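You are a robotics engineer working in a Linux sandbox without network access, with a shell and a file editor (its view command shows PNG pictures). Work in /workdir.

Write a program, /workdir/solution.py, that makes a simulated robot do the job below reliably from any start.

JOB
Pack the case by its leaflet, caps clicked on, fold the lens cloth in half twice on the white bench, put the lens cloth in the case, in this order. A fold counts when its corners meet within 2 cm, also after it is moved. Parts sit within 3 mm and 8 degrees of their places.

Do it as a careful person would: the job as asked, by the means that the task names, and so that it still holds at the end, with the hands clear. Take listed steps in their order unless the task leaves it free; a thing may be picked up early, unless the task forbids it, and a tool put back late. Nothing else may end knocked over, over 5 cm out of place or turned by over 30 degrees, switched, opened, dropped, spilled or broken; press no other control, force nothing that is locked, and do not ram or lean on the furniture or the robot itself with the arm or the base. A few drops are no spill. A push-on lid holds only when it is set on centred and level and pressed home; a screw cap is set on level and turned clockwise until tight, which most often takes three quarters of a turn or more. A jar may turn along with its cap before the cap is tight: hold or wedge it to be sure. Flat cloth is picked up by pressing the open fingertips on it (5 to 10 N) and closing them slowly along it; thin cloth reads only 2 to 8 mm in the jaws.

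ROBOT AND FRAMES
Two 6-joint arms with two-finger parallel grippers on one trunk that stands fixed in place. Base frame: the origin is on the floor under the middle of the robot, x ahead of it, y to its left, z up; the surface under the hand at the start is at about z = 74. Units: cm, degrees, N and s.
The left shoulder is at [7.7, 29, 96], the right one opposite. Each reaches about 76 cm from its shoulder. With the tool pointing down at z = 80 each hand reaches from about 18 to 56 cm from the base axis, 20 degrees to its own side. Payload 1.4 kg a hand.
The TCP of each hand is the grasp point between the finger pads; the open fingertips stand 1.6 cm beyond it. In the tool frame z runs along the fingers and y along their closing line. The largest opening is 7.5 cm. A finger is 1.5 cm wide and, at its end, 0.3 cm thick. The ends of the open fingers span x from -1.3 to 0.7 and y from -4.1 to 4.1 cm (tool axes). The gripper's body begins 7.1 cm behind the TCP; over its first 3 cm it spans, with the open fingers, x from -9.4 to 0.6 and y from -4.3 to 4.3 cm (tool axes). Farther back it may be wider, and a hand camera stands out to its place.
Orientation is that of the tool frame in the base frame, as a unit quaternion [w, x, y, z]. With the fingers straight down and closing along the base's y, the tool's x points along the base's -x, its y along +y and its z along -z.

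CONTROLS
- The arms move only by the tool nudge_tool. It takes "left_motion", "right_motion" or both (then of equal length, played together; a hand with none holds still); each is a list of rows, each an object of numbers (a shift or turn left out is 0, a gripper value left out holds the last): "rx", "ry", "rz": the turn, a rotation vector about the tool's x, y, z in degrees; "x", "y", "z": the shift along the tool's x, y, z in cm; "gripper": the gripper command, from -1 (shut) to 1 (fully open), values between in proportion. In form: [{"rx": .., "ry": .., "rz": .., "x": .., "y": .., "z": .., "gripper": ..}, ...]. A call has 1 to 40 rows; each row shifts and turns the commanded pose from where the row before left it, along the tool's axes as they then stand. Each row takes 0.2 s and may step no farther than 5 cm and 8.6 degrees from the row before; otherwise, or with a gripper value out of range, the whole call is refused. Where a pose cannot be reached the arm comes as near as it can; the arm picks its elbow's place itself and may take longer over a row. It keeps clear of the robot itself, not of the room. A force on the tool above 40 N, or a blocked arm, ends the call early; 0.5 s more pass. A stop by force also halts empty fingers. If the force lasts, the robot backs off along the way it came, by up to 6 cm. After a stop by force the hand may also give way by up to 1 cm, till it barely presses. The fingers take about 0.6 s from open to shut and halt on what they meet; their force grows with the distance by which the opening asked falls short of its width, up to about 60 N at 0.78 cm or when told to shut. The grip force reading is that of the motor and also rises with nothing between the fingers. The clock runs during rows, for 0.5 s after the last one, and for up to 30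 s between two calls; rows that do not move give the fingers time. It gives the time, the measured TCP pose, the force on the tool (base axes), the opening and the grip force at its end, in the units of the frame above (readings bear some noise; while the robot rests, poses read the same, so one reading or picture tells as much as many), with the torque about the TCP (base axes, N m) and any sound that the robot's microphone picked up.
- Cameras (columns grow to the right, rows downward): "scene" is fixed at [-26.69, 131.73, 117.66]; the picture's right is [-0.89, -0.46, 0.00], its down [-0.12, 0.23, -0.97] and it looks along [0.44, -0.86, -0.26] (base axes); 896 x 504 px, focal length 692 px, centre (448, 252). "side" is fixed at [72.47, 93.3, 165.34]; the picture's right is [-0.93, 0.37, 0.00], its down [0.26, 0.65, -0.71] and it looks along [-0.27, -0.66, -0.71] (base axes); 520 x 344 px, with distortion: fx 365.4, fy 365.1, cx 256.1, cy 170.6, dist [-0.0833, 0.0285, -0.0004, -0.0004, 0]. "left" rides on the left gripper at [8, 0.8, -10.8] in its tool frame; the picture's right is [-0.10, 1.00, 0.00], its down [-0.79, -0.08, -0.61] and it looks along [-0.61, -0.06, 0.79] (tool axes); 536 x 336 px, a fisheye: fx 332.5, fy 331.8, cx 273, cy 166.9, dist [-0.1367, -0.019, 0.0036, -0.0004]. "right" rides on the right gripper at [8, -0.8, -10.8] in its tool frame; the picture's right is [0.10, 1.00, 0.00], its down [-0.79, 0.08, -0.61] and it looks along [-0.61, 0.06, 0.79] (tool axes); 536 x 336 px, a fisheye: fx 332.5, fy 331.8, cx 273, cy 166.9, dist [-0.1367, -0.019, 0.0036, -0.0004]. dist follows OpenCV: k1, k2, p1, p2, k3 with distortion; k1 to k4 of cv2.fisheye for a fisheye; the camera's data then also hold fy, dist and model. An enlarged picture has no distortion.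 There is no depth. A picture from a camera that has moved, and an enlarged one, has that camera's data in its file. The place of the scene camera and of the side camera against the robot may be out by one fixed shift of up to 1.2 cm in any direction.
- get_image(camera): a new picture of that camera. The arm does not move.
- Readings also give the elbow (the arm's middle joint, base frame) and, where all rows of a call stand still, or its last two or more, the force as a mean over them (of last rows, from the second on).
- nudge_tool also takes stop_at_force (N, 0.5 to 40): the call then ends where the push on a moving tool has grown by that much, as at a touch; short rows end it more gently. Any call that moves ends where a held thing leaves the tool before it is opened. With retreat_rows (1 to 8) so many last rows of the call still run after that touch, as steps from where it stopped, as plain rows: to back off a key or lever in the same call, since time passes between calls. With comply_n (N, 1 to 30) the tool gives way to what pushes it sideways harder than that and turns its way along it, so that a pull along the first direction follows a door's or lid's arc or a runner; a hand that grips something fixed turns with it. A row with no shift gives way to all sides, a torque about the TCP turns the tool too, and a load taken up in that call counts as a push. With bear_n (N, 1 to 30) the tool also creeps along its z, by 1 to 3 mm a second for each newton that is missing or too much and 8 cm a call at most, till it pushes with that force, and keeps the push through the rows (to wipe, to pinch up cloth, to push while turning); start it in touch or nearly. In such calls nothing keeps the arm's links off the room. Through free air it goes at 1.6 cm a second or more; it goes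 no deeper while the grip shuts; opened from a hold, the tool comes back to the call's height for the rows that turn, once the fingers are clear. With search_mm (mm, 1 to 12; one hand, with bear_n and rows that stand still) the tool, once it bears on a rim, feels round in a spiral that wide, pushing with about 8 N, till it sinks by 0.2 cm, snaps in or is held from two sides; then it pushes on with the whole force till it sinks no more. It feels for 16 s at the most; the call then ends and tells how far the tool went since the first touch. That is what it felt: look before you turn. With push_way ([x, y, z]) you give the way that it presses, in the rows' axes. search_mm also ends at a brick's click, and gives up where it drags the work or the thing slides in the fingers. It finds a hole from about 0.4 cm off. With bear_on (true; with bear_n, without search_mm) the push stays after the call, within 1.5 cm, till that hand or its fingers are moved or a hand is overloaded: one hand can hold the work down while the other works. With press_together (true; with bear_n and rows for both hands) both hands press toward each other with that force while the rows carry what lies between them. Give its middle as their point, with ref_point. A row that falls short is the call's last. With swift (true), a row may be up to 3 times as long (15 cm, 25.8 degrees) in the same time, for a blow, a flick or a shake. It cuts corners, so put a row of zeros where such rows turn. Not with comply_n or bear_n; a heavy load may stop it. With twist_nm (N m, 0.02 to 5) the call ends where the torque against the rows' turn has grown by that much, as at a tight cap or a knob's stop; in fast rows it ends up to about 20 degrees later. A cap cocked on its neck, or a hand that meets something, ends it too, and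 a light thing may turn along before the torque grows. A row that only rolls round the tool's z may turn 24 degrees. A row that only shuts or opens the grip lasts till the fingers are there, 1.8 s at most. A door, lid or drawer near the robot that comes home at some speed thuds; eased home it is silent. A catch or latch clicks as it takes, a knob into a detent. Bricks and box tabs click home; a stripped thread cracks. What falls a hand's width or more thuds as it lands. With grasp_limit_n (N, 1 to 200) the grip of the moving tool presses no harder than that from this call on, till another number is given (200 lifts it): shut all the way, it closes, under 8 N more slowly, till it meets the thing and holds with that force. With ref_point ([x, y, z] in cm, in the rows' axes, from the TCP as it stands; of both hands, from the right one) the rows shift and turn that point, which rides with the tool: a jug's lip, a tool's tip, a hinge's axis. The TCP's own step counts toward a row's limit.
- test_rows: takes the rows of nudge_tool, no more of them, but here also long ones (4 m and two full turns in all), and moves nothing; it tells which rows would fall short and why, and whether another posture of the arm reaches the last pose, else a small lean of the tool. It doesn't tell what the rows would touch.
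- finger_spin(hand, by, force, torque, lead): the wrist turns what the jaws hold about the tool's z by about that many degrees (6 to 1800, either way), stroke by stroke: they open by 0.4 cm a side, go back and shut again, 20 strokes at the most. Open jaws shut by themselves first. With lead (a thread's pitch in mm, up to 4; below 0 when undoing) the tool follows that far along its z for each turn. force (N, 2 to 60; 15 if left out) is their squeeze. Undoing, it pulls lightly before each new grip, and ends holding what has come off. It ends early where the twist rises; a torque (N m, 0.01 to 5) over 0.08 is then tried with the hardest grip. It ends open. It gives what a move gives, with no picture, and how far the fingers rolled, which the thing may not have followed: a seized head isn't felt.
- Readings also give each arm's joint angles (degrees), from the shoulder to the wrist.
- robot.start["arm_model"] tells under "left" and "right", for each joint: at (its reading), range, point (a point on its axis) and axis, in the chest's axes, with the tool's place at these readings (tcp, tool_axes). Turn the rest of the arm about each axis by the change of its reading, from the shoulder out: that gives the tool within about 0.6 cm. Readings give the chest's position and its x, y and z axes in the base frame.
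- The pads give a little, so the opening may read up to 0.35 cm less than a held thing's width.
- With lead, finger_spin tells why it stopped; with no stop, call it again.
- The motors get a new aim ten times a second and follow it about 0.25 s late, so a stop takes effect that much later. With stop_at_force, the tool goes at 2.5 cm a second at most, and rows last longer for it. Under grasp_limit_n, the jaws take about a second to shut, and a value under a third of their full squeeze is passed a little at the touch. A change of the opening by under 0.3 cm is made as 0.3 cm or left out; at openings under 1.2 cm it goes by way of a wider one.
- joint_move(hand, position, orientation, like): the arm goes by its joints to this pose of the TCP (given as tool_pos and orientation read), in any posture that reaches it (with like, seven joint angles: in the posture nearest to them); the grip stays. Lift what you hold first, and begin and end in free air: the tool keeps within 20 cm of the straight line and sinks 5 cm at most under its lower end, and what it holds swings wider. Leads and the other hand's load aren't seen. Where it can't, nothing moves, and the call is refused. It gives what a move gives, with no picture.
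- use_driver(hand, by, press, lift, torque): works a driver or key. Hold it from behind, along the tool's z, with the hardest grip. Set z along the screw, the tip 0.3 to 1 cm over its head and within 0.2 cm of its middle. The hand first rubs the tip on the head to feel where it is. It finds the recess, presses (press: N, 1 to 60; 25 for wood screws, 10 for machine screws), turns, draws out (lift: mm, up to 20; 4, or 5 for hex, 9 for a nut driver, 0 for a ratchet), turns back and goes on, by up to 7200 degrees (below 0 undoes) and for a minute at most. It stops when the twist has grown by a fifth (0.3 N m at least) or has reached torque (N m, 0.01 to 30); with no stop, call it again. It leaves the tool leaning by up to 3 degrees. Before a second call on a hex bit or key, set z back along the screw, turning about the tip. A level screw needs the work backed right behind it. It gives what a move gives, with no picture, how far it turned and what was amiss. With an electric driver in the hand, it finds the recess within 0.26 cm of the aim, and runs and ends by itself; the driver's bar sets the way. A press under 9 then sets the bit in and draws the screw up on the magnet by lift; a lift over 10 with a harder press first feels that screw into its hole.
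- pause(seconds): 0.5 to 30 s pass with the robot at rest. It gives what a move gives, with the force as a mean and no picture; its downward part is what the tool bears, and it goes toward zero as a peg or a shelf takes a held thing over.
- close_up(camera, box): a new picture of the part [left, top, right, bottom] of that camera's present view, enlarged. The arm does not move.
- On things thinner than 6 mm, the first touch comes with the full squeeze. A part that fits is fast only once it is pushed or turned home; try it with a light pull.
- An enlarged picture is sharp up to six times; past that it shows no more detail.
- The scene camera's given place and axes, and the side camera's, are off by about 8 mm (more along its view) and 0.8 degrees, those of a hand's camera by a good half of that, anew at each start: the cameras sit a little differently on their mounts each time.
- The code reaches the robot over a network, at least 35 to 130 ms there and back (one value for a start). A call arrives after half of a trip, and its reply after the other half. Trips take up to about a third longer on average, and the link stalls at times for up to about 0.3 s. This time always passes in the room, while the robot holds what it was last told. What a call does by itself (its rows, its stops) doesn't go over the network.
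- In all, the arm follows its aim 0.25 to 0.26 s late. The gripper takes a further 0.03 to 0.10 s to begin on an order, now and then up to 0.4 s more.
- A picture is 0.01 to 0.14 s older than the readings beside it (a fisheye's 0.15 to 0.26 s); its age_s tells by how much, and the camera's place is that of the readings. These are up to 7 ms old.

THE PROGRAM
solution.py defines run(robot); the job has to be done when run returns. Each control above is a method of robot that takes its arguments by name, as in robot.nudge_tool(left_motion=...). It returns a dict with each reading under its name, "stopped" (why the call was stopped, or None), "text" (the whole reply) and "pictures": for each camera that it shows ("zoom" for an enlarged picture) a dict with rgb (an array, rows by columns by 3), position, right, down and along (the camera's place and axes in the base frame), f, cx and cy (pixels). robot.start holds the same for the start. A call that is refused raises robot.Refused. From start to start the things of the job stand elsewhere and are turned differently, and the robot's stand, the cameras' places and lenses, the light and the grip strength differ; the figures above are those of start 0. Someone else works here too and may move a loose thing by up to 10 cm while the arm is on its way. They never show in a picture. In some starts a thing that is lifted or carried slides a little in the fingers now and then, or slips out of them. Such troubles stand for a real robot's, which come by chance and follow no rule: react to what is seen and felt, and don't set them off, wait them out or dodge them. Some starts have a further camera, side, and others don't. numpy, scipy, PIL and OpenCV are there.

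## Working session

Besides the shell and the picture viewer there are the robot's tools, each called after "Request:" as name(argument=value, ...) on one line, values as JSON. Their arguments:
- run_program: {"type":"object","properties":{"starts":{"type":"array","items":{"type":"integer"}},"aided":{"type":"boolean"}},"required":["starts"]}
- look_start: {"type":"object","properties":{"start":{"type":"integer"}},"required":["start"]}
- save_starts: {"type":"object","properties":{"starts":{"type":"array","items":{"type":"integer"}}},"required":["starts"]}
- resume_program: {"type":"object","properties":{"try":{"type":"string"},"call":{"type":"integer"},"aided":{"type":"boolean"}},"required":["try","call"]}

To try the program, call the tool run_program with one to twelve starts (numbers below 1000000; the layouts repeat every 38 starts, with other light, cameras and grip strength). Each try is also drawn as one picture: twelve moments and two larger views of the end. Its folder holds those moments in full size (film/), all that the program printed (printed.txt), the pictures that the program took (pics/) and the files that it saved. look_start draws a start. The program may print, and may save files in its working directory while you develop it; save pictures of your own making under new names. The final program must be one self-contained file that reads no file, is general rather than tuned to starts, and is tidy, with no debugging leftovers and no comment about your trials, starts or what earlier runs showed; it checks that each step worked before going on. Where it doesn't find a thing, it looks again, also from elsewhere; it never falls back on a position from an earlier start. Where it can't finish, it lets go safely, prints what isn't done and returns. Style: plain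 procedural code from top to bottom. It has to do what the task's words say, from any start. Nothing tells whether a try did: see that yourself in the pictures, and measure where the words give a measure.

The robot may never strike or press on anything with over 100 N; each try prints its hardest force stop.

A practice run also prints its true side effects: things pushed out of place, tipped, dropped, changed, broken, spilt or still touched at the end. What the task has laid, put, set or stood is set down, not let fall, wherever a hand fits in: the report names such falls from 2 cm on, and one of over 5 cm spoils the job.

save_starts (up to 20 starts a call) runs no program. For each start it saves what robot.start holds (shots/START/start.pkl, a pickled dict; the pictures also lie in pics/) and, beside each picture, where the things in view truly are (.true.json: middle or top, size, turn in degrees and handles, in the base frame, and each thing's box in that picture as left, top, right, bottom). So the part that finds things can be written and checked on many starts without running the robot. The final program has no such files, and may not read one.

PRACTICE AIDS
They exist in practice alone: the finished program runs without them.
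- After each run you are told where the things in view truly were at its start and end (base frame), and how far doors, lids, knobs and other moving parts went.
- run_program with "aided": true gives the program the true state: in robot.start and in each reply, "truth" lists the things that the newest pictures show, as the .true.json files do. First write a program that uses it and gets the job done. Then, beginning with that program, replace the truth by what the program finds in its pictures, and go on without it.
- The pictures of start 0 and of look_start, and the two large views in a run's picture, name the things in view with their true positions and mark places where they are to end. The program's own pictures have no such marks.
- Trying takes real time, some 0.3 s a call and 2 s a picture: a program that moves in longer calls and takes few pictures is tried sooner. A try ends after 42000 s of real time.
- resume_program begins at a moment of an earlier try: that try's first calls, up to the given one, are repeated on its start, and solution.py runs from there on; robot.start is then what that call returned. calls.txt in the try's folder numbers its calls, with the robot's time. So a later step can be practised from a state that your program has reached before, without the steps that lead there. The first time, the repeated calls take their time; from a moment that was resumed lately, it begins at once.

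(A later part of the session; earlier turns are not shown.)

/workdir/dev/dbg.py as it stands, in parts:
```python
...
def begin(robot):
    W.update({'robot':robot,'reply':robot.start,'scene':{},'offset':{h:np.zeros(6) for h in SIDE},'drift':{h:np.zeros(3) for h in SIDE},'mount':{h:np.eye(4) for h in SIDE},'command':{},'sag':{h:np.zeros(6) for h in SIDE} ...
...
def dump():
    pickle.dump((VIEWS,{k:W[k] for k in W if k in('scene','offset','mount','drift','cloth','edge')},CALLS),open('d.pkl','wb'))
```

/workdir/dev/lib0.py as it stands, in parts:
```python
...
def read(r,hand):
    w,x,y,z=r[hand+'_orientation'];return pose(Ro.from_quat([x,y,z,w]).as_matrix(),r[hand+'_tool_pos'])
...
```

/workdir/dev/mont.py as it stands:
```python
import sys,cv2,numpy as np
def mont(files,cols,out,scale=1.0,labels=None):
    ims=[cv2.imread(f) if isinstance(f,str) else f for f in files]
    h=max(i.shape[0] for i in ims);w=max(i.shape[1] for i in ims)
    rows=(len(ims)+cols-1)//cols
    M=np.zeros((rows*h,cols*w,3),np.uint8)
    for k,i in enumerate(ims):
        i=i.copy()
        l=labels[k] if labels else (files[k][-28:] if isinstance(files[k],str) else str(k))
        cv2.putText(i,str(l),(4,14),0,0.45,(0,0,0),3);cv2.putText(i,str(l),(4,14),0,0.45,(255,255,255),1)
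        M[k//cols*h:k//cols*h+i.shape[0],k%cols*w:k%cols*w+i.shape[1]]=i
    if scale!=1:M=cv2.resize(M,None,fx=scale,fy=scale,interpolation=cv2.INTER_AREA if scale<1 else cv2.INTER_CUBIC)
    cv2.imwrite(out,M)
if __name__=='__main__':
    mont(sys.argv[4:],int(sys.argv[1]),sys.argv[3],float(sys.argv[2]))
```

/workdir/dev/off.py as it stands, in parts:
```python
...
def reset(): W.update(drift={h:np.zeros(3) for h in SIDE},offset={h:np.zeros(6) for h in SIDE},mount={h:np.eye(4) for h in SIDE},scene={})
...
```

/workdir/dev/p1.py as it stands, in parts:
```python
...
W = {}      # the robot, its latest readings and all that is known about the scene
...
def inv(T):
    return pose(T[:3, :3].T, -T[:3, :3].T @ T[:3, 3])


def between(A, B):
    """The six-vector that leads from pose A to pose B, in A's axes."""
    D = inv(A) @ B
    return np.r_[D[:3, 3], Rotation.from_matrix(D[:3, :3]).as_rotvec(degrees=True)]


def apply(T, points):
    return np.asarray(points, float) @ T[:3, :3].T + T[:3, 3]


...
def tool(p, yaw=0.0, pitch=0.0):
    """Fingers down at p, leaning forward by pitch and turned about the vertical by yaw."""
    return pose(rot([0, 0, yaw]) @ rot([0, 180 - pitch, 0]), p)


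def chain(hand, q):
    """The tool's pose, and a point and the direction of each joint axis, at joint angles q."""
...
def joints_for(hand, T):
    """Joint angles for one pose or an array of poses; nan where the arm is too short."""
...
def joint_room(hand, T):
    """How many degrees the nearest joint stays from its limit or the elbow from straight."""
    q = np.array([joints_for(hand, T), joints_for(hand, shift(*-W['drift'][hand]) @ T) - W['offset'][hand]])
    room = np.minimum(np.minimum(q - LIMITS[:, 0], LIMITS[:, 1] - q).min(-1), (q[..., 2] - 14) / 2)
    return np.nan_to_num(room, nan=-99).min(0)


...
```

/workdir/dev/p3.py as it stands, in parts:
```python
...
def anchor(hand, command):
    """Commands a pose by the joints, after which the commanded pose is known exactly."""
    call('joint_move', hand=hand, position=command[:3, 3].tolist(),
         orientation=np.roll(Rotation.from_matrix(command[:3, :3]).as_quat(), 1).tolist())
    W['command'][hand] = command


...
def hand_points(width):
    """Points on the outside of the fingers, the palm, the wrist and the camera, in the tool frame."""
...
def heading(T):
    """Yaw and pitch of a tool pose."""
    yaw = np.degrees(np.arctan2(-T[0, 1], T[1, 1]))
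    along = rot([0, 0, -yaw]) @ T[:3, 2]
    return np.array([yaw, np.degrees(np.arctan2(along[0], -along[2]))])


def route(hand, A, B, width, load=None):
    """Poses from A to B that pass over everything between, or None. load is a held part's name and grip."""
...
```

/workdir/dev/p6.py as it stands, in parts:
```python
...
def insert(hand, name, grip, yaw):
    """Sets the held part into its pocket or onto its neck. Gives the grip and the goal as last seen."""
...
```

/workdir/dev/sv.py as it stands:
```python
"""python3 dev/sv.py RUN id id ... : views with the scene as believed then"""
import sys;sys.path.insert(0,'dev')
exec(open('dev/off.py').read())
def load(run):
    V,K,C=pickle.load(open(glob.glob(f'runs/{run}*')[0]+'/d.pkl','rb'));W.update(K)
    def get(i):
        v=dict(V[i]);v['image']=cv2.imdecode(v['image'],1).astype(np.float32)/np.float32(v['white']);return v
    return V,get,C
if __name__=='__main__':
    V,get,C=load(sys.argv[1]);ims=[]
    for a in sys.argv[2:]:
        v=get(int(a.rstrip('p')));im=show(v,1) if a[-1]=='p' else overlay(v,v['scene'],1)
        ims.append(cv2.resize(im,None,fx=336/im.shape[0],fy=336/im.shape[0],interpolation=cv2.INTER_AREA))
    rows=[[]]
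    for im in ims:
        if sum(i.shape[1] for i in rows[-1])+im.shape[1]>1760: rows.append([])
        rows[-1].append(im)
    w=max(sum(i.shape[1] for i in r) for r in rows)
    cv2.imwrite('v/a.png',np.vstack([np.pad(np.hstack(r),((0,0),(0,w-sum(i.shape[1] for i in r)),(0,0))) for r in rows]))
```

Request:
run_program(starts=[3,6,10,21])

```text
start 3: the program ran to its end; ended at 87 s after 48 calls; force stops 0; side effects: none; picture: runs/020_start3/film.png
truly, at the start (base frame, cm): polish tin middle [36.9, -25.2, 75.6], turned 74.0 degrees; eye loupe middle [28.5, -16.0, 75.8], turned 165.0 degrees; lens brush middle [30.0, -2.8, 77.8], turned -88.0 degrees; dust blower middle [41.2, -35.3, 78.6], turned -59.0 degrees; swab tube middle [30.7, -26.0, 77.5], turned 82.0 degrees; lens cleaner middle [38.5, -1.5, 78.1], turned 165.0 degrees; cleaner cap middle [30.7, 6.8, 75.3], turned -12.0 degrees; swab cap middle [35.6, -8.3, 74.7], turned -61.0 degrees; polish cap middle [35.6, -15.6, 74.6], turned 8.0 degrees; lens cloth middle [47.3, 30.1, 74.0], its own corners [[30.4, 42.0, 74.1], [35.3, 14.3, 74.1], [63.3, 18.6, 74.1], [58.5, 46.3, 74.1]], 100% lying open; white bench top [59.0, 3.5, 74.0], turned -90.0 degrees; case top [53.0, -20.9, 74.5], turned -90.0 degrees; blue case middle [53.0, -14.5, 75.2], turned -90.0 degrees; leaflet middle [76.4, -11.3, 87.3], turned -90.0 degrees
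truly, at the end (base frame, cm): polish tin middle [36.9, -25.2, 75.6], turned 74.0 degrees; eye loupe middle [34.5, -13.2, 76.5], turned 169.0 degrees; lens brush middle [30.0, -2.8, 77.8], turned -88.0 degrees; dust blower middle [41.2, -35.3, 78.6], turned -59.0 degrees; swab tube middle [30.7, -26.0, 77.5], turned 82.0 degrees; lens cleaner middle [38.5, -1.5, 78.1], turned 165.0 degrees; cleaner cap middle [30.7, 6.8, 75.3], turned -12.0 degrees; swab cap middle [35.6, -8.3, 74.7], turned -61.0 degrees; polish cap middle [35.9, -15.8, 74.6], turned 8.0 degrees; lens cloth middle [47.3, 30.1, 74.0], its own corners [[30.4, 42.0, 74.1], [35.3, 14.3, 74.1], [63.3, 18.6, 74.1], [58.5, 46.3, 74.1]], 100% lying open; white bench top [59.0, 3.5, 74.0], turned -90.0 degrees; case top [53.0, -20.9, 74.5], turned -90.0 degrees; blue case middle [53.0, -14.5, 75.2], turned -90.0 degrees; leaflet middle [76.4, -11.3, 87.3], turned -90.0 degrees
FAILED py", line 655, in travel
    raise Trouble('the %s hand met something on its way' % hand)
<run_path>.Trouble: the right hand met something on its way

start 6: the program ran to its end; ended at 316 s after 306 calls; force stops 0; side effects: ck swabs is still touched; picture: runs/020_start6/film.png
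truly, at the start (base frame, cm): polish tin middle [41.8, -21.6, 75.6], turned -82.0 degrees; eye loupe middle [39.5, 15.6, 75.8], turned -176.0 degrees; lens brush middle [47.9, -7.6, 77.8], turned -89.0 degrees; dust blower middle [49.9, -42.2, 78.6], turned 51.0 degrees; swab tube middle [46.8, -27.7, 77.5], turned -31.0 degrees; lens cleaner middle [49.0, 2.8, 78.1], turned 37.0 degrees; cleaner cap middle [42.3, 2.3, 75.3], turned 174.0 degrees; swab cap middle [39.9, -7.7, 74.7], turned -107.0 degrees; polish cap middle [47.0, -13.1, 74.6], turned -7.0 degrees; lens cloth middle [54.9, 25.3, 74.0], its own corners [[39.0, 38.5, 74.1], [41.6, 10.4, 74.1], [69.9, 12.6, 74.1], [67.3, 40.6, 74.1]], 100% lying open; white bench top [69.0, 3.5, 74.0], turned -90.0 degrees; case top [63.0, -20.9, 74.5], turned -90.0 degrees; blue case middle [63.0, -14.5, 75.2], turned -90.0 degrees
truly, at the end (base frame, cm): polish tin middle [56.7, -1.9, 76.1], turned -61.0 degrees; eye loupe middle [56.8, -8.1, 76.3], turned 175.0 degrees; lens brush middle [63.0, -2.0, 78.3], turned -109.0 degrees; dust blower middle [63.0, -8.2, 79.1], turned 91.0 degrees; swab tube middle [47.0, -27.6, 78.8], turned -31.0 degrees; lens cleaner middle [69.2, -8.1, 78.6], turned 6.0 degrees; cleaner cap middle [42.3, 2.3, 75.3], turned 174.0 degrees; swab cap middle [39.9, -7.7, 74.7], turned -107.0 degrees; polish cap middle [47.0, -13.1, 74.6], turned -7.0 degrees; lens cloth middle [54.9, 25.3, 74.0], its own corners [[39.0, 38.5, 74.1], [41.6, 10.4, 74.1], [69.9, 12.6, 74.1], [67.3, 40.6, 74.1]], 100% lying open; white bench top [69.0, 3.5, 74.0], turned -90.0 degrees; case top [63.0, -20.9, 74.5], turned -90.0 degrees; blue case middle [63.0, -14.5, 75.2], turned -90.0 degrees; leaflet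 middle [86.6, -16.5, 87.3], turned -96.0 degrees
FAILED py", line 653, in travel
    raise Trouble('there is no free way for the %s hand' % hand)
<run_path>.Trouble: there is no free way for the right hand

start 10: the program ran to its end; ended at 130 s after 91 calls; force stops 0; side effects: ck polish is still touched; picture: runs/020_start10/film.png
truly, at the start (base frame, cm): polish tin middle [55.2, -37.2, 75.6], turned -91.0 degrees; eye loupe middle [40.8, -20.8, 75.8], turned 139.0 degrees; lens brush middle [49.8, 3.7, 77.8], turned -177.0 degrees; dust blower middle [47.3, -28.2, 78.6], turned -171.0 degrees; swab tube middle [41.3, -34.6, 77.5], turned 176.0 degrees; lens cleaner middle [48.4, -9.7, 78.1], turned 58.0 degrees; cleaner cap middle [38.2, 10.6, 75.3], turned -22.0 degrees; swab cap middle [43.0, -0.1, 74.7], turned 6.0 degrees; polish cap middle [41.1, -10.1, 74.6], turned 26.0 degrees; lens cloth middle [61.3, 31.5, 74.0], its own corners [[45.8, 45.1, 74.1], [47.6, 17.1, 74.1], [75.9, 18.3, 74.4], [74.2, 46.4, 74.1]], 100% lying open; white bench top [69.0, 8.5, 74.0], turned -90.0 degrees; case top [63.0, -15.9, 74.5], turned -90.0 degrees; blue case middle [63.0, -9.5, 75.2], turned -90.0 degrees
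truly, at the end (base frame, cm): polish tin middle [56.7, 3.0, 77.3], turned -62.0 degrees; eye loupe middle [56.8, -3.0, 76.3], turned 159.0 degrees; lens brush middle [49.8, 3.7, 77.8], turned -177.0 degrees; dust blower middle [47.3, -28.2, 78.6], turned -171.0 degrees; swab tube middle [41.3, -34.6, 77.5], turned 176.0 degrees; lens cleaner middle [48.4, -9.7, 78.1], turned 58.0 degrees; cleaner cap middle [38.2, 10.6, 75.3], turned -22.0 degrees; swab cap middle [43.0, -0.1, 74.7], turned 6.0 degrees; polish cap middle [41.1, -10.1, 74.6], turned 26.0 degrees; lens cloth middle [61.3, 31.5, 74.0], its own corners [[45.8, 45.1, 74.1], [47.6, 17.1, 74.1], [75.9, 18.3, 74.4], [74.2, 46.4, 74.1]], 100% lying open; white bench top [69.0, 8.5, 74.0], turned -90.0 degrees; case top [63.0, -15.9, 74.5], turned -90.0 degrees; blue case middle [63.0, -9.5, 75.2], turned -90.0 degrees; leaflet middle [87.3, 2.4, 87.3], turned -82.0 degrees
FAILED ~~~~~^^^^^^^^^
  File "solution.py", line 487, in motor_angles
    raise Trouble('a pose is out of reach')
<run_path>.Trouble: a pose is out of reach

start 21: the program ran to its end; ended at 259 s after 218 calls; force stops 0; side effects: none; picture: runs/020_start21/film.png
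truly, at the start (base frame, cm): polish tin middle [34.5, -43.2, 75.6], turned -128.0 degrees; eye loupe middle [25.2, -39.8, 75.8], turned 23.0 degrees; lens brush middle [29.3, -30.3, 77.8], turned -100.0 degrees; dust blower middle [27.9, -23.2, 78.6], turned -75.0 degrees; swab tube middle [34.2, -16.1, 77.5], turned -166.0 degrees; lens cleaner middle [31.3, 0.4, 78.1], turned -88.0 degrees; cleaner cap middle [25.1, 8.3, 75.3], turned 76.0 degrees; swab cap middle [31.9, -5.6, 74.7], turned -65.0 degrees; polish cap middle [22.1, -6.5, 74.6], turned -29.0 degrees; lens cloth middle [46.4, 22.3, 74.0], its own corners [[29.3, 33.8, 74.1], [34.7, 6.2, 74.1], [62.6, 11.2, 74.1], [57.2, 38.8, 74.1]], 100% lying open; white bench top [54.0, -1.5, 74.0], turned -90.0 degrees; case top [48.0, -25.9, 74.5], turned -90.0 degrees; blue case middle [48.0, -19.5, 75.2], turned -90.0 degrees
truly, at the end (base frame, cm): polish tin middle [41.7, -6.9, 76.1], turned 29.0 degrees; eye loupe middle [41.7, -13.1, 76.3], turned 133.0 degrees; lens brush middle [48.0, -7.0, 78.3], turned -71.0 degrees; dust blower middle [47.9, -13.2, 79.1], turned -95.0 degrees; swab tube middle [54.3, -6.9, 77.9], turned -176.0 degrees; lens cleaner middle [54.2, -13.2, 78.6], turned -117.0 degrees; cleaner cap middle [25.1, 8.3, 75.3], turned 76.0 degrees; swab cap middle [31.9, -5.6, 74.7], turned -65.0 degrees; polish cap middle [22.1, -6.5, 74.6], turned -29.0 degrees; lens cloth middle [46.4, 22.3, 74.0], its own corners [[29.3, 33.8, 74.1], [34.7, 6.2, 74.1], [62.6, 11.2, 74.1], [57.2, 38.8, 74.1]], 100% lying open; white bench top [54.0, -1.5, 74.0], turned -90.0 degrees; case top [48.0, -25.9, 74.5], turned -90.0 degrees; blue case middle [48.0, -19.5, 75.2], turned -90.0 degrees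; lamp hood middle [42.5, 78.0, 76.8], turned -90.0 degrees; spot lens middle [32.5, 81.5, 74.5], turned -90.0 degrees
FAILED py", line 655, in travel
    raise Trouble('the %s hand met something on its way' % hand)
<run_path>.Trouble: the right hand met something on its way
```

```bash
cd /workdir; for s in 3 6 10 21; do echo "== $s"; grep -v '^  File\|^    \S\|^     ' runs/020_start$s/log.txt | cut -c1-200 | tail -14; done; grep -c "settle False" runs/020*/log.txt;  grep -c "settle True" runs/020*/log.txt
```

```text
== 3
34 57.0 PLAN loupe right pitch 10.0 z 3.8 30.0 50.0 
   fit v15 loupe 0.97 564 [ 0.01  0.04 -0.02  0.   -0.    0.  ] pick
   settle True 0 [ 0.08  0.01  0.1  -0.09 -0.27  0.16]
   fit v17 loupe 0.96 572 [-0.09 -0.05  0.04  0.    0.    0.  ] pick
   settle True 0 [-0.03 -0.02  0.08  0.07 -0.34 -0.05]
   fit v19 loupe 0.90 412 [ 0.27  0.11  0.28  0.91 -1.28  0.  ] pick
   ! 47 stopped in row 7 (right hand): the held thing left the tool; the commanded pose is now the measured one stopped in row 7 (right hand): the held thing left the tool; the commanded pose is now t
Traceback (most recent call last):
<run_path>.Trouble: the right hand met something on its way

== 6
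   fit v99 case 0.59 98 [ 0.09 -0.2  -0.01  0.   -0.28 -0.09] see_held
   held-goal [-0.39 -0.16  2.12] tilt [0.75 0.34] [-0.28 -0.  ] insert
   rise 2.12 w 3.3 16.7
   settle True 5 [-0.06 -0.03 -0.19  0.09 -0.41 -0.34]
   rise 0.05 w 3.3 17.0
291 301.6 PLAN swab tube right pitch 50.0 z 6.1 0.0 20.0 
   fit v103 swab tube 0.95 367 [-0.35 -0.09 -0.03 -0.    0.    0.  ] pick
   settle True 3 [-0.13 -0.05 -0.04  0.19 -0.58  0.4 ]
   fit v105 swab tube 0.94 302 [ 0.01  0.02  0.01 -0.   -0.    0.  ] pick
   settle True 1 [-0.05  0.04 -0.06  0.17 -0.28 -0.11]
   fit v107 swab tube 0.96 248 [-0.2   0.04  0.08 -0.09 -0.98 -0.  ] pick
Traceback (most recent call last):
<run_path>.Trouble: there is no free way for the right hand

== 10
   fit v28 tin 0.89 520 [-0.05 -0.36 -0.07 -0.   -0.    0.  ] pick
   settle True 1 [-0.08  0.07 -0.14  0.07  0.27 -0.09]
   fit v30 tin 0.94 560 [ 0.05  0.32 -0.08  0.   -0.   -0.  ] pick
   settle True 4 [-0.09  0.03 -0.12 -0.11  0.35  0.11]
   fit v32 tin 0.96 503 [-0.01  0.    0.03 -0.3  -0.46  0.  ] pick
   fit v34 tin 0.63 325 [-0.01 -0.01 -0.06 -0.02  0.55 -0.  ] see_held
   fit v34 tin 0.80 427 [-0.99 -0.05  0.26 -0.07 -1.71  0.  ] see_held
   fit v34 case 0.66 164 [-0.12  0.08 -0.    0.3   0.22 -0.23] see_held
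   held-goal [-0.83 -0.56  3.06] tilt [-1.94 -0.96] [ 0.22 -0.3 ] insert
   rise 3.06 w 4.43 16.7
   settle False 3 [ 0.19  0.05  0.44 -1.36  2.68 -0.38]
Traceback (most recent call last):
<run_path>.Trouble: a pose is out of reach

== 21
   rise 2.7 w 2.5 15.8
   settle False 3 [ 0.06 -0.   -0.15  0.32 -0.05  0.09]
   settle True 2 [-0.04  0.    0.13  0.15  0.17  0.17]
   fit v83 swab tube 0.97 338 [-0.04 -0.    0.   -0.01 -0.26  0.  ] see_held
   fit v83 case 0.56 72 [ 0.16 -0.13  0.24  0.34 -0.22 -0.17] see_held
   held-goal [ 0.02 -0.03  1.63] tilt [-0.42  0.07] [-0.22 -0.34] insert
   rise 1.63 w 2.5 16.1
   settle True 0 [-0.02  0.03  0.01  0.07  0.42  0.17]
   rise 0.02 w 2.5 16.1
216 252.8 PLAN tin cap right pitch 20.0 z 2.0 80.0 30.0 
   ! 217 stopped in row 20 (right hand): the arm was blocked (arm near the robot's body); the commanded pose is now the measured one stopped in row 20 (right hand): the arm was blocked (arm near the r
Traceback (most recent call last):
<run_path>.Trouble: the right hand met something on its way

runs/020_start10/log.txt:2
runs/020_start21/log.txt:2
runs/020_start3/log.txt:0
runs/020_start6/log.txt:5
runs/020_start10/log.txt:6
runs/020_start21/log.txt:23
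runs/020_start3/log.txt:2
runs/020_start6/log.txt:37
```

```bash
cd /workdir; python3 - <<'E'
import pickle
V,K,C=pickle.load(open('runs/020_start21/d.pkl','rb'))
print(C[216]['text'][280:])
import pickle;s=pickle.load(open('shots/21/start.pkl','rb'));print([k for k in s]);print(str(s['arm_model'])[:300])
E
ls runs/020_start21/film; python3 dev/sv.py 020_start10 32p 33p 34p 35p 35
```

```text
[8.61, 32.4, 122.4]
right_tool_pos: [22.08, -8.43, 82.71]
right_orientation: [0.116, -0.628, 0.763, 0.098]
right_wrist_force: [0.8, -0.2, -2.3]
right_moment: [0.05, -0.05, 0.01]
right_width: 6.8
right_gripper_force: 0.1
right_joint angles: [52.5, 4.7, 0.0, 136.4, 23.3, 82.1, -25.4]
right_elbow: [8.51, -26.71, 122.3]
right joints allow a turn about the tool's z of: [150.0, -20.0]
chest position: [-0.01, 0.01, 96.01]
chest axes: [[1.0, 0.0, 0.0], [0.0, 1.0, 0.0], [0.0, 0.0, 1.0]]
stops so far: 1
stopped in row 20 (right hand): the arm was blocked (arm near the robot's body); the commanded pose is now the measured one
['stopped', 'text', 'time_s', 'left_tool_pos', 'left_orientation', 'left_wrist_force', 'left_moment', 'left_width', 'left_gripper_force', 'left_joint angles', 'left_elbow', 'right_tool_pos', 'right_orientation', 'right_wrist_force', 'right_moment', 'right_width', 'right_gripper_force', 'right_joint angles', 'right_elbow', 'chest position', 'chest axes', 'pictures', 'arm_model']
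{'left': {'at': [35.37, 22.97, 0.0, 81.46, 74.76, 89.31, 35.03], 'range': [[-148.0, 173.0], [-88.0, 118.0], [0.0, 0.0], [2.0, 175.0], [-88.0, 88.0], [2.0, 178.0], [-118.0, 118.0]], 'point': [[6.0, 30.0, -4.09], [7.63, 28.84, 0.0], [7.63, 28.84, 0.0], [16.03, 22.88, 24.31], [36.6, 8.28, 24.01], [39.9
00_0s.png
01_18s.png
02_41s.png
03_54s.png
04_86s.png
05_104s.png
06_122s.png
07_145s.png
08_174s.png
09_194s.png
10_228s.png
11_259s.png
```

View /workdir/v/a.png

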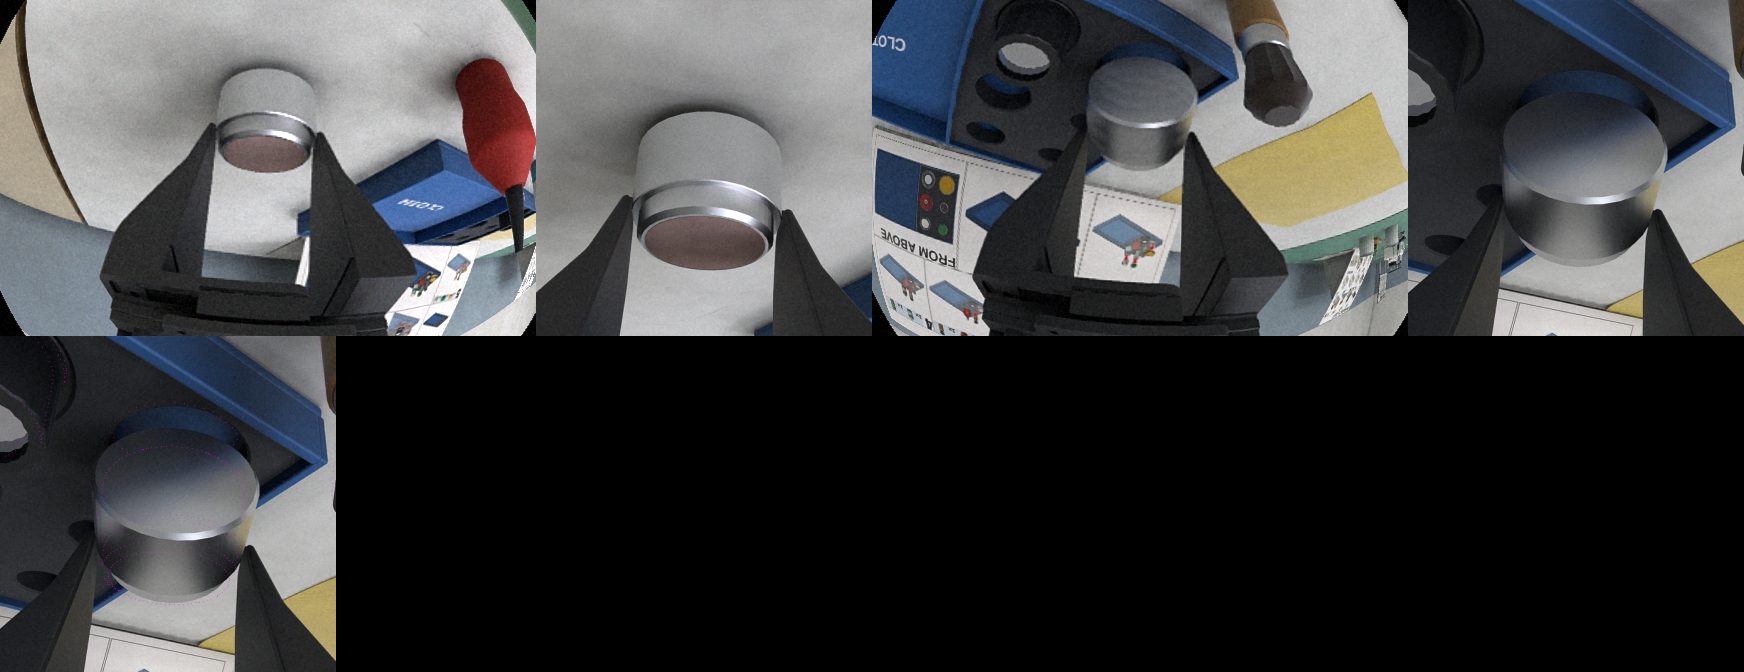

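```bash
cd /workdir; cat > dev/t32.py <<'E'
import sys;sys.path.insert(0,'dev')
exec(open('dev/sv.py').read().split('if __name__')[0]);exec(open('dev/p5.py').read()+open('dev/p6.py').read())
V,get,C=load('020_start10');a,b=V[32],V[34];W['scene']=dict(a['scene']);grip=inv(a['tool'])@a['scene']['tin']
P=route('right',a['tool'],b['tool'],4.4,('tin',grip))
for T in P: print((T@grip)[:3,3],heading(T),joint_room('right',T).round(1),joints_for('right',T))
print(W['drift'],W['offset'])
for n,T in W['scene'].items(): print(n,T[:3,3])
E
python3 dev/t32.py;  grep PLAN runs/020_start10/log.txt; cat runs/020_start10/calls.txt | tail -14 | cut -c1-150
```

```text
[ 53.45 -36.48  75.53] [19.84 27.7 ] 38.2 [-10.44  42.2   92.78  20.81  76.1  -27.18]
[ 53.56 -34.12  75.62] [20.47 27.48] 38.6 [ -7.39  41.71  93.43  20.32  77.2  -24.96]
[ 53.67 -31.75  75.63] [21.09 27.3 ] 38.8 [ -4.32  41.54  93.73  19.88  78.31 -22.73]
[ 53.79 -29.39  77.65] [21.71 27.14] 38.1 [ -1.26  39.39  92.29  23.18  79.43 -20.51]
[ 53.91 -27.02  77.83] [22.32 27.02] 37.8 [  1.78  39.51  91.65  23.41  80.53 -18.31]
[ 54.03 -24.66  77.86] [22.92 26.93] 37.4 [  4.79  40.01  90.71  23.59  81.63 -16.15]
[ 54.15 -22.29  77.86] [23.53 26.87] 36.7 [  7.76  40.77  89.39  23.9   82.71 -14.03]
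[ 54.27 -19.93  77.81] [24.12 26.85] 35.9 [ 10.66  41.82  87.69  24.32  83.76 -11.96]
[ 54.4  -17.56  77.81] [24.72 26.86] 34.9 [13.48 43.06 85.52 25.04 84.79 -9.97]
[ 54.52 -15.19  77.79] [25.31 26.9 ] 33.6 [16.22 44.56 82.93 25.93 85.77 -8.05]
[ 54.65 -12.82  77.79] [25.9  26.97] 32.1 [18.87 46.28 79.84 27.09 86.72 -6.22]
[ 54.78 -10.45  77.86] [26.49 27.08] 30.3 [21.42 48.22 76.18 28.62 87.62 -4.47]
[54.91 -8.08 79.46] [27.07 27.22] 27.4 [23.87 49.28 70.46 33.08 88.47 -2.81]
[55.05 -5.71 79.63] [27.65 27.39] 24.8 [26.22 51.88 65.33 35.41 89.27 -1.24]
[55.18 -3.33 79.63] [28.24 27.59] 21.9 [28.45 55.05 59.49 37.87 90.03  0.23]
[55.32 -0.96 79.62] [28.82 27.81] 18.3 [30.59 58.85 52.42 40.93 90.73  1.61]
[55.45  1.42 79.61] [29.4  28.07] 13.5 [32.61 63.65 43.28 45.02 91.37  2.91]
[55.59  3.81 79.6 ] [29.99 28.36] 5.0 [34.54 71.09 28.76 51.85 91.97  4.11]
[55.59  3.81 78.44] [29.99 28.36] 7.3 [34.54 70.72 32.14 48.84 91.97  4.11]
[55.59  3.81 77.28] [29.99 28.36] 9.0 [34.54 70.78 34.67 46.25 91.97  4.11]
{'left': array([-0.75,  0.74, -1.42]), 'right': array([-0.52,  0.51, -0.52])} {'left': array([-0.53, -0.51, -0.94,  1.77, -0.96,  1.2 ]), 'right': array([-0.16, -0.06, -0.17,  1.58,  0.2 ,  5.06])}
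case [61.79 -8.9  74.  ]
blower [ 45.95 -27.49  74.  ]
swab cap [41.72  0.64 74.  ]
loupe [55.62 -2.48 74.42]
tin cap [39.81 -9.25 74.  ]
cleaner cap [36.94 11.18 74.  ]
brush [48.58  4.4  74.  ]
swab tube [ 39.96 -33.98  74.  ]
cleaner [47.21 -9.06 74.  ]
tin [ 53.45 -36.48  74.34]
36 61.0 PLAN loupe right pitch 28.0 z 3.9 20.0 40.0 
69 107.3 PLAN tin right pitch 28.0 z 3.3 20.0 30.0 
78 116.4 s nudge_tool
79 117.4 s nudge_tool
80 118.2 s nudge_tool
81 119.0 s nudge_tool
82 121.3 s nudge_tool
83 122.5 s nudge_tool
84 122.6 s get_image
85 122.8 s close_up
86 127.3 s nudge_tool
87 127.4 s get_image
88 127.5 s close_up
89 128.5 s nudge_tool
90 129.3 s nudge_tool
91 130.1 s nudge_tool
```

```bash
cd /workdir/dev; cat > x6.py <<'E'
def run(robot):
    begin(robot);R=[]
    try:
        anchor('left',tool([24,46,100],35));anchor('right',tool([34,-20,96]))
        for y in (-42,-30,-20,-8,4):
          for yaw0 in (-80,-40,0,40,80):
            for pitch in (0,20):
              for z in (76,83,92):
                yaw=yaw0+.7*np.degrees(np.arctan2(y+30,20));P=[W['command']['right']]+[tool([x,y,z],yaw,pitch) for x in range(36,9,-1)]
                rows=[dict(zip(('x','y','z','rx','ry','rz'),map(float,between(a,b)))) for a,b in zip(P,P[1:])]
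                try: t=robot.test_rows(right_motion=rows)['text']
                except robot.Refused as e: t='REF '+str(e)
                R.append((y,yaw,pitch,z,t))
    except Exception: print('FAILED',traceback.format_exc()[-150:])
    pickle.dump(R,open('r.pkl','wb'))
E
./mk.sh p1.py p2.py p3.py p4.py p5.py p6.py dbg.py x6.py
```

```text
(no output)
```

Request:
run_program(starts=[21])

```text
start 21: the program ran to its end; ended at 19 s after 152 calls; force stops 0; side effects: none; picture: runs/021_start21/film.png
truly, at the start (base frame, cm): polish tin middle [34.5, -43.2, 75.6], turned -128.0 degrees; eye loupe middle [25.2, -39.8, 75.8], turned 23.0 degrees; lens brush middle [29.3, -30.3, 77.8], turned -100.0 degrees; dust blower middle [27.9, -23.2, 78.6], turned -75.0 degrees; swab tube middle [34.2, -16.1, 77.5], turned -166.0 degrees; lens cleaner middle [31.3, 0.4, 78.1], turned -88.0 degrees; cleaner cap middle [25.1, 8.3, 75.3], turned 76.0 degrees; swab cap middle [31.9, -5.6, 74.7], turned -65.0 degrees; polish cap middle [22.1, -6.5, 74.6], turned -29.0 degrees; lens cloth middle [46.4, 22.3, 74.0], its own corners [[29.3, 33.8, 74.1], [34.7, 6.2, 74.1], [62.6, 11.2, 74.1], [57.2, 38.8, 74.1]], 100% lying open; white bench top [54.0, -1.5, 74.0], turned -90.0 degrees; case top [48.0, -25.9, 74.5], turned -90.0 degrees; blue case middle [48.0, -19.5, 75.2], turned -90.0 degrees
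truly, at the end (base frame, cm): polish tin middle [34.5, -43.2, 75.6], turned -128.0 degrees; eye loupe middle [25.2, -39.8, 75.8], turned 23.0 degrees; lens brush middle [29.3, -30.3, 77.8], turned -100.0 degrees; dust blower middle [27.9, -23.2, 78.6], turned -75.0 degrees; swab tube middle [34.2, -16.1, 77.5], turned -166.0 degrees; lens cleaner middle [31.3, 0.4, 78.1], turned -88.0 degrees; cleaner cap middle [25.1, 8.3, 75.3], turned 76.0 degrees; swab cap middle [31.9, -5.6, 74.7], turned -65.0 degrees; polish cap middle [22.1, -6.5, 74.6], turned -29.0 degrees; lens cloth middle [46.4, 22.3, 74.0], its own corners [[29.3, 33.8, 74.1], [34.7, 6.2, 74.1], [62.6, 11.2, 74.1], [57.2, 38.8, 74.1]], 100% lying open; white bench top [54.0, -1.5, 74.0], turned -90.0 degrees; case top [48.0, -25.9, 74.5], turned -90.0 degrees; blue case middle [48.0, -19.5, 75.2], turned -90.0 degrees; lamp hood middle [42.5, 78.0, 76.8], turned -90.0 degrees; leaflet middle [75.1, -17.7, 87.3], turned -84.0 degrees; spot lens middle [32.5, 81.5, 74.5], turned -90.0 degrees
```

```bash
cd /workdir; python3 - <<'E'
import pickle,re,collections
R=pickle.load(open('runs/021_start21/r.pkl','rb'))
for i in (40,75,110): print(R[i][:4],R[i][4][:700],'\n')
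c=collections.Counter()
for r in R:
    for m in set(re.sub(r'[-\d.]+','#',x) for x in re.findall(r'row \d+: ([^;)]*)',r[4])): c[m]+=1
print(c)
E
```

```text
(-30, np.float64(-40.0), 20, 83) right hand would fall short: row 17, 18, 19, 20, 21, 22, 23, 24, 25, 26, 27 (row 17: the arm would meet the robot's body; short by 1.1 cm and 0.0 degrees; no clear posture reaches the last pose from here) 

(-20, np.float64(18.59553582395459), 20, 76) right hand would fall short: row 8, 9, 10, 11, 12, 13, 14, 15, 16, 17, 18, 19, 20, 21, 22, 23, 24, 25, 26, 27 (row 8: the arm would meet the robot's body; short by 0.5 cm and 0.0 degrees; no clear posture reaches the last pose from here) 

(-8, np.float64(73.40841769573439), 0, 92) every row is in reach 

Counter({"the arm would meet the robot's body": 120, 'joint # at its end (# is at the shoulder': 6})
```

```bash
cd /workdir; cat > dev/t33.py <<'E'
import re,sys;sys.path.insert(0,'dev')
exec(open('dev/off.py').read());reset()
R=pickle.load(open('runs/021_start21/r.pkl','rb'))
cam=np.array([[8,-.8,-10.8]]);D=[]
for y,yaw,pitch,z,t in R:
    m=re.search(r'\(row (\d+): ([^;]*); short by ([\d.]+)',t)
    if m and 'body' in m[2]:
        x=37-int(m[1])+float(m[3]);T=tool([x,y,z],yaw,pitch);H=apply(T,hand_points(7.5));q=joints_for('right',T);_,pts,_=chain('right',q)
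        D.append((y,round(yaw),pitch,z,x,apply(T,cam)[0],H[H[:,0].argmin()],pts[3:5]))
for d in D:
    if d[2]==20 or d[0]==-8: print(*d[:4],round(d[4],1),'cam',d[5].round(1),'min',d[6].round(1),'wr',d[7][1].round(0))
E
python3 dev/t33.py
```

```text
-42 -102 20 76 23.2 cam [ 24.7 -30.9  83.4] min [ 16.  -47.1  85.9] wr [ 24. -40.  93.]
-42 -102 20 83 21.4 cam [ 22.9 -30.9  90.4] min [ 14.2 -47.1  92.9] wr [ 22. -40. 100.]
-42 -62 20 76 24.8 cam [ 18.8 -32.5  83.4] min [ 16.1 -30.7  84.7] wr [ 24. -41.  93.]
-42 -62 20 83 21.8 cam [ 15.8 -32.5  90.4] min [ 13.1 -30.7  91.7] wr [ 21. -41. 100.]
-42 -62 20 92 18.8 cam [ 12.8 -32.5  99.4] min [ 10.1 -30.7 100.7] wr [ 18. -41. 109.]
-42 -22 20 76 29.8 cam [ 19.1 -38.6  83.4] min [ 15.9 -39.   84.7] wr [ 28. -41.  93.]
-42 -22 20 83 16.5 cam [  5.8 -38.6  90.4] min [  2.6 -39.   91.7] wr [ 15. -41. 100.]
-42 18 20 76 21.0 cam [ 10.6 -46.3  83.4] min [  7.  -44.2  84.7] wr [ 20. -42.  93.]
-42 18 20 83 19.6 cam [  9.2 -46.3  90.4] min [  5.6 -44.2  91.7] wr [ 18. -42. 100.]
-42 58 20 76 23.2 cam [ 18.  -52.   83.4] min [ 13.9 -52.7  84.7] wr [ 22. -43.  93.]
-42 58 20 83 21.7 cam [ 16.5 -52.   90.4] min [ 12.4 -52.7  91.7] wr [ 21. -43. 100.]
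-30 -80 20 76 23.0 cam [ 20.3 -19.1  83.4] min [ 16.5 -28.   82.4] wr [ 23. -28.  93.]
-30 -80 20 83 21.8 cam [ 19.1 -19.1  90.4] min [ 15.3 -28.   89.4] wr [ 22. -28. 100.]
-30 -80 20 92 19.2 cam [ 16.5 -19.1  99.4] min [ 12.7 -28.   98.4] wr [ 19. -28. 109.]
-30 -40 20 76 28.1 cam [ 19.  -23.4  83.4] min [ 15.9 -22.7  84.7] wr [ 27. -29.  93.]
-30 -40 20 83 21.1 cam [ 12.  -23.4  90.4] min [  8.9 -22.7  91.7] wr [ 20. -29. 100.]
-30 -40 20 92 17.2 cam [  8.1 -23.4  99.4] min [  5.  -22.7 100.7] wr [ 16. -29. 109.]
-30 0 20 76 30.2 cam [ 19.  -30.8  83.4] min [ 16.2 -32.3  84.7] wr [ 29. -30.  93.]
-30 0 20 83 24.8 cam [ 13.6 -30.8  90.4] min [ 10.8 -32.3  91.7] wr [ 23. -30. 100.]
-30 0 20 92 24.9 cam [ 13.7 -30.8  99.4] min [ 10.9 -32.3 100.7] wr [ 23. -30. 109.]
-30 40 20 76 26.9 cam [ 18.8 -37.8  83.4] min [ 14.7 -37.3  84.7] wr [ 26. -31.  93.]
-30 40 20 83 21.1 cam [ 13.  -37.8  90.4] min [  8.9 -37.3  91.7] wr [ 20. -31. 100.]
-30 40 20 92 17.5 cam [  9.4 -37.8  99.4] min [  5.3 -37.3 100.7] wr [ 16. -31. 109.]
-30 80 20 76 23.0 cam [ 21.8 -41.2  83.4] min [ 16.5 -32.   82.4] wr [ 23. -32.  93.]
-30 80 20 83 21.8 cam [ 20.6 -41.2  90.4] min [ 15.3 -32.   89.4] wr [ 22. -32. 100.]
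-30 80 20 92 19.2 cam [ 18.  -41.2  99.4] min [ 12.7 -32.   98.4] wr [ 19. -32. 109.]
-20 -61 20 76 24.8 cam [ 18.7 -10.5  83.4] min [16.1 -8.8 84.7] wr [ 24. -19.  93.]
-20 -61 20 83 21.8 cam [ 15.7 -10.5  90.4] min [13.1 -8.8 91.7] wr [ 21. -19. 100.]
-20 -21 20 76 29.7 cam [ 19.  -16.7  83.4] min [ 15.8 -17.   84.7] wr [ 28. -19.  93.]
-20 -21 20 83 19.8 cam [  9.1 -16.7  90.4] min [  5.9 -17.   91.7] wr [ 18. -19. 100.]
-20 -21 20 92 14.6 cam [  3.9 -16.7  99.4] min [  0.7 -17.  100.7] wr [ 13. -19. 109.]
-20 19 20 76 29.5 cam [ 19.1 -24.3  83.4] min [ 15.5 -22.3  84.7] wr [ 28. -20.  93.]
-20 19 20 83 21.5 cam [ 11.1 -24.3  90.4] min [  7.5 -22.3  91.7] wr [ 20. -20. 100.]
-20 19 20 92 21.1 cam [ 10.7 -24.3  99.4] min [  7.1 -22.3 100.7] wr [ 20. -20. 109.]
-20 59 20 76 23.7 cam [ 18.5 -30.   83.4] min [ 14.4 -30.8  84.7] wr [ 23. -21.  93.]
-20 59 20 83 21.7 cam [ 16.5 -30.   90.4] min [ 12.4 -30.8  91.7] wr [ 21. -21. 100.]
-20 59 20 92 17.3 cam [ 12.1 -30.   99.4] min [  8.  -30.8 100.7] wr [ 16. -21. 109.]
-20 99 20 76 23.7 cam [ 26.2 -31.   83.4] min [ 16.8 -14.5  85.9] wr [ 24. -22.  93.]
-20 99 20 83 21.4 cam [ 23.9 -31.   90.4] min [ 14.5 -14.5  92.9] wr [ 22. -22. 100.]
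-8 -47 0 76 21.4 cam [15.3 -2.7 86.8] min [12.7 -2.2 89. ] wr [ 24. -11.  93.]
-8 -47 0 83 20.6 cam [14.5 -2.7 93.8] min [11.9 -2.2 96. ] wr [ 24. -11. 100.]
-8 -47 20 76 27.4 cam [19.1 -0.4 83.4] min [16.1  0.6 84.7] wr [26. -7. 93.]
-8 -47 20 83 21.5 cam [13.2 -0.4 90.4] min [10.2  0.6 91.7] wr [ 20.  -7. 100.]
-8 -7 0 76 17.6 cam [ 9.6 -7.9 86.8] min [ 7.2 -9.1 86.2] wr [22. -9. 93.]
-8 -7 0 83 17.6 cam [ 9.6 -7.9 93.8] min [ 7.2 -9.1 93.2] wr [ 22.  -9. 100.]
-8 -7 20 76 30.1 cam [18.9 -7.5 83.4] min [15.9 -8.7 84.7] wr [29. -8. 93.]
-8 -7 20 83 18.6 cam [ 7.4 -7.5 90.4] min [ 4.4 -8.7 91.7] wr [ 17.  -8. 100.]
-8 33 0 76 20.4 cam [ 14.2 -13.1  86.8] min [ 10.6 -11.7  86.2] wr [24. -6. 93.]
-8 33 0 83 19.8 cam [ 13.6 -13.1  93.8] min [ 10.  -11.7  93.2] wr [ 23.  -6. 100.]
-8 33 20 76 28.1 cam [ 19.2 -14.8  83.4] min [ 15.1 -13.8  84.7] wr [27. -9. 93.]
-8 33 20 83 20.7 cam [ 11.8 -14.8  90.4] min [  7.7 -13.8  91.7] wr [ 19.  -9. 100.]
-8 73 0 76 22.7 cam [ 21.2 -15.9  86.8] min [16.7 -7.  83.1] wr [24. -4. 93.]
-8 73 0 83 21.5 cam [ 20.  -15.9  93.8] min [15.5 -7.  90.1] wr [ 23.  -4. 100.]
-8 73 20 76 23.2 cam [ 20.8 -19.   83.4] min [16.6 -9.2 82.4] wr [23. -9. 93.]
-8 73 20 83 21.9 cam [ 19.5 -19.   90.4] min [15.3 -9.2 89.4] wr [ 21.  -9. 100.]
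-8 113 0 76 25.9 cam [ 29.8 -15.   86.8] min [16.6 -1.7 83.1] wr [24. -4. 93.]
-8 113 0 83 22.9 cam [ 26.8 -15.   93.8] min [13.6 -1.7 90.1] wr [ 21.  -4. 100.]
-8 113 20 76 24.9 cam [ 30.1 -18.   83.4] min [16.8 -4.5 85.9] wr [26. -9. 93.]
-8 113 20 83 21.9 cam [ 27.1 -18.   90.4] min [13.8 -4.5 92.9] wr [ 23.  -9. 100.]
4 -38 20 76 28.4 cam [19.1 10.3 83.4] min [16.  10.9 84.7] wr [27.  5. 93.]
4 -38 20 83 21.1 cam [11.8 10.3 90.4] min [ 8.7 10.9 91.7] wr [ 20.   5. 100.]
4 2 20 76 30.3 cam [19.1  2.9 83.4] min [16.2  5.9 84.7] wr [29.  4. 93.]
4 2 20 83 18.3 cam [ 7.1  2.9 90.4] min [ 4.2  5.9 91.7] wr [ 17.   4. 100.]
4 2 20 92 11.4 cam [ 0.2  2.9 99.4] min [ -2.7   5.9 100.7] wr [ 10.   4. 109.]
4 42 20 76 26.6 cam [18.8 -4.1 83.4] min [14.6 -3.6 84.7] wr [25.  3. 93.]
4 42 20 83 21.1 cam [13.3 -4.1 90.4] min [ 9.1 -3.6 91.7] wr [ 20.   3. 100.]
4 82 20 76 23.0 cam [22.2 -7.2 83.4] min [16.6  1.8 82.4] wr [23.  2. 93.]
4 82 20 83 21.9 cam [21.1 -7.2 90.4] min [15.5  1.8 89.4] wr [ 22.   2. 100.]
4 122 20 76 25.1 cam [31.7 -5.1 83.4] min [16.6  6.3 85.9] wr [26.  3. 93.]
4 122 20 83 21.8 cam [28.4 -5.1 90.4] min [13.3  6.3 92.9] wr [ 23.   3. 100.]
```

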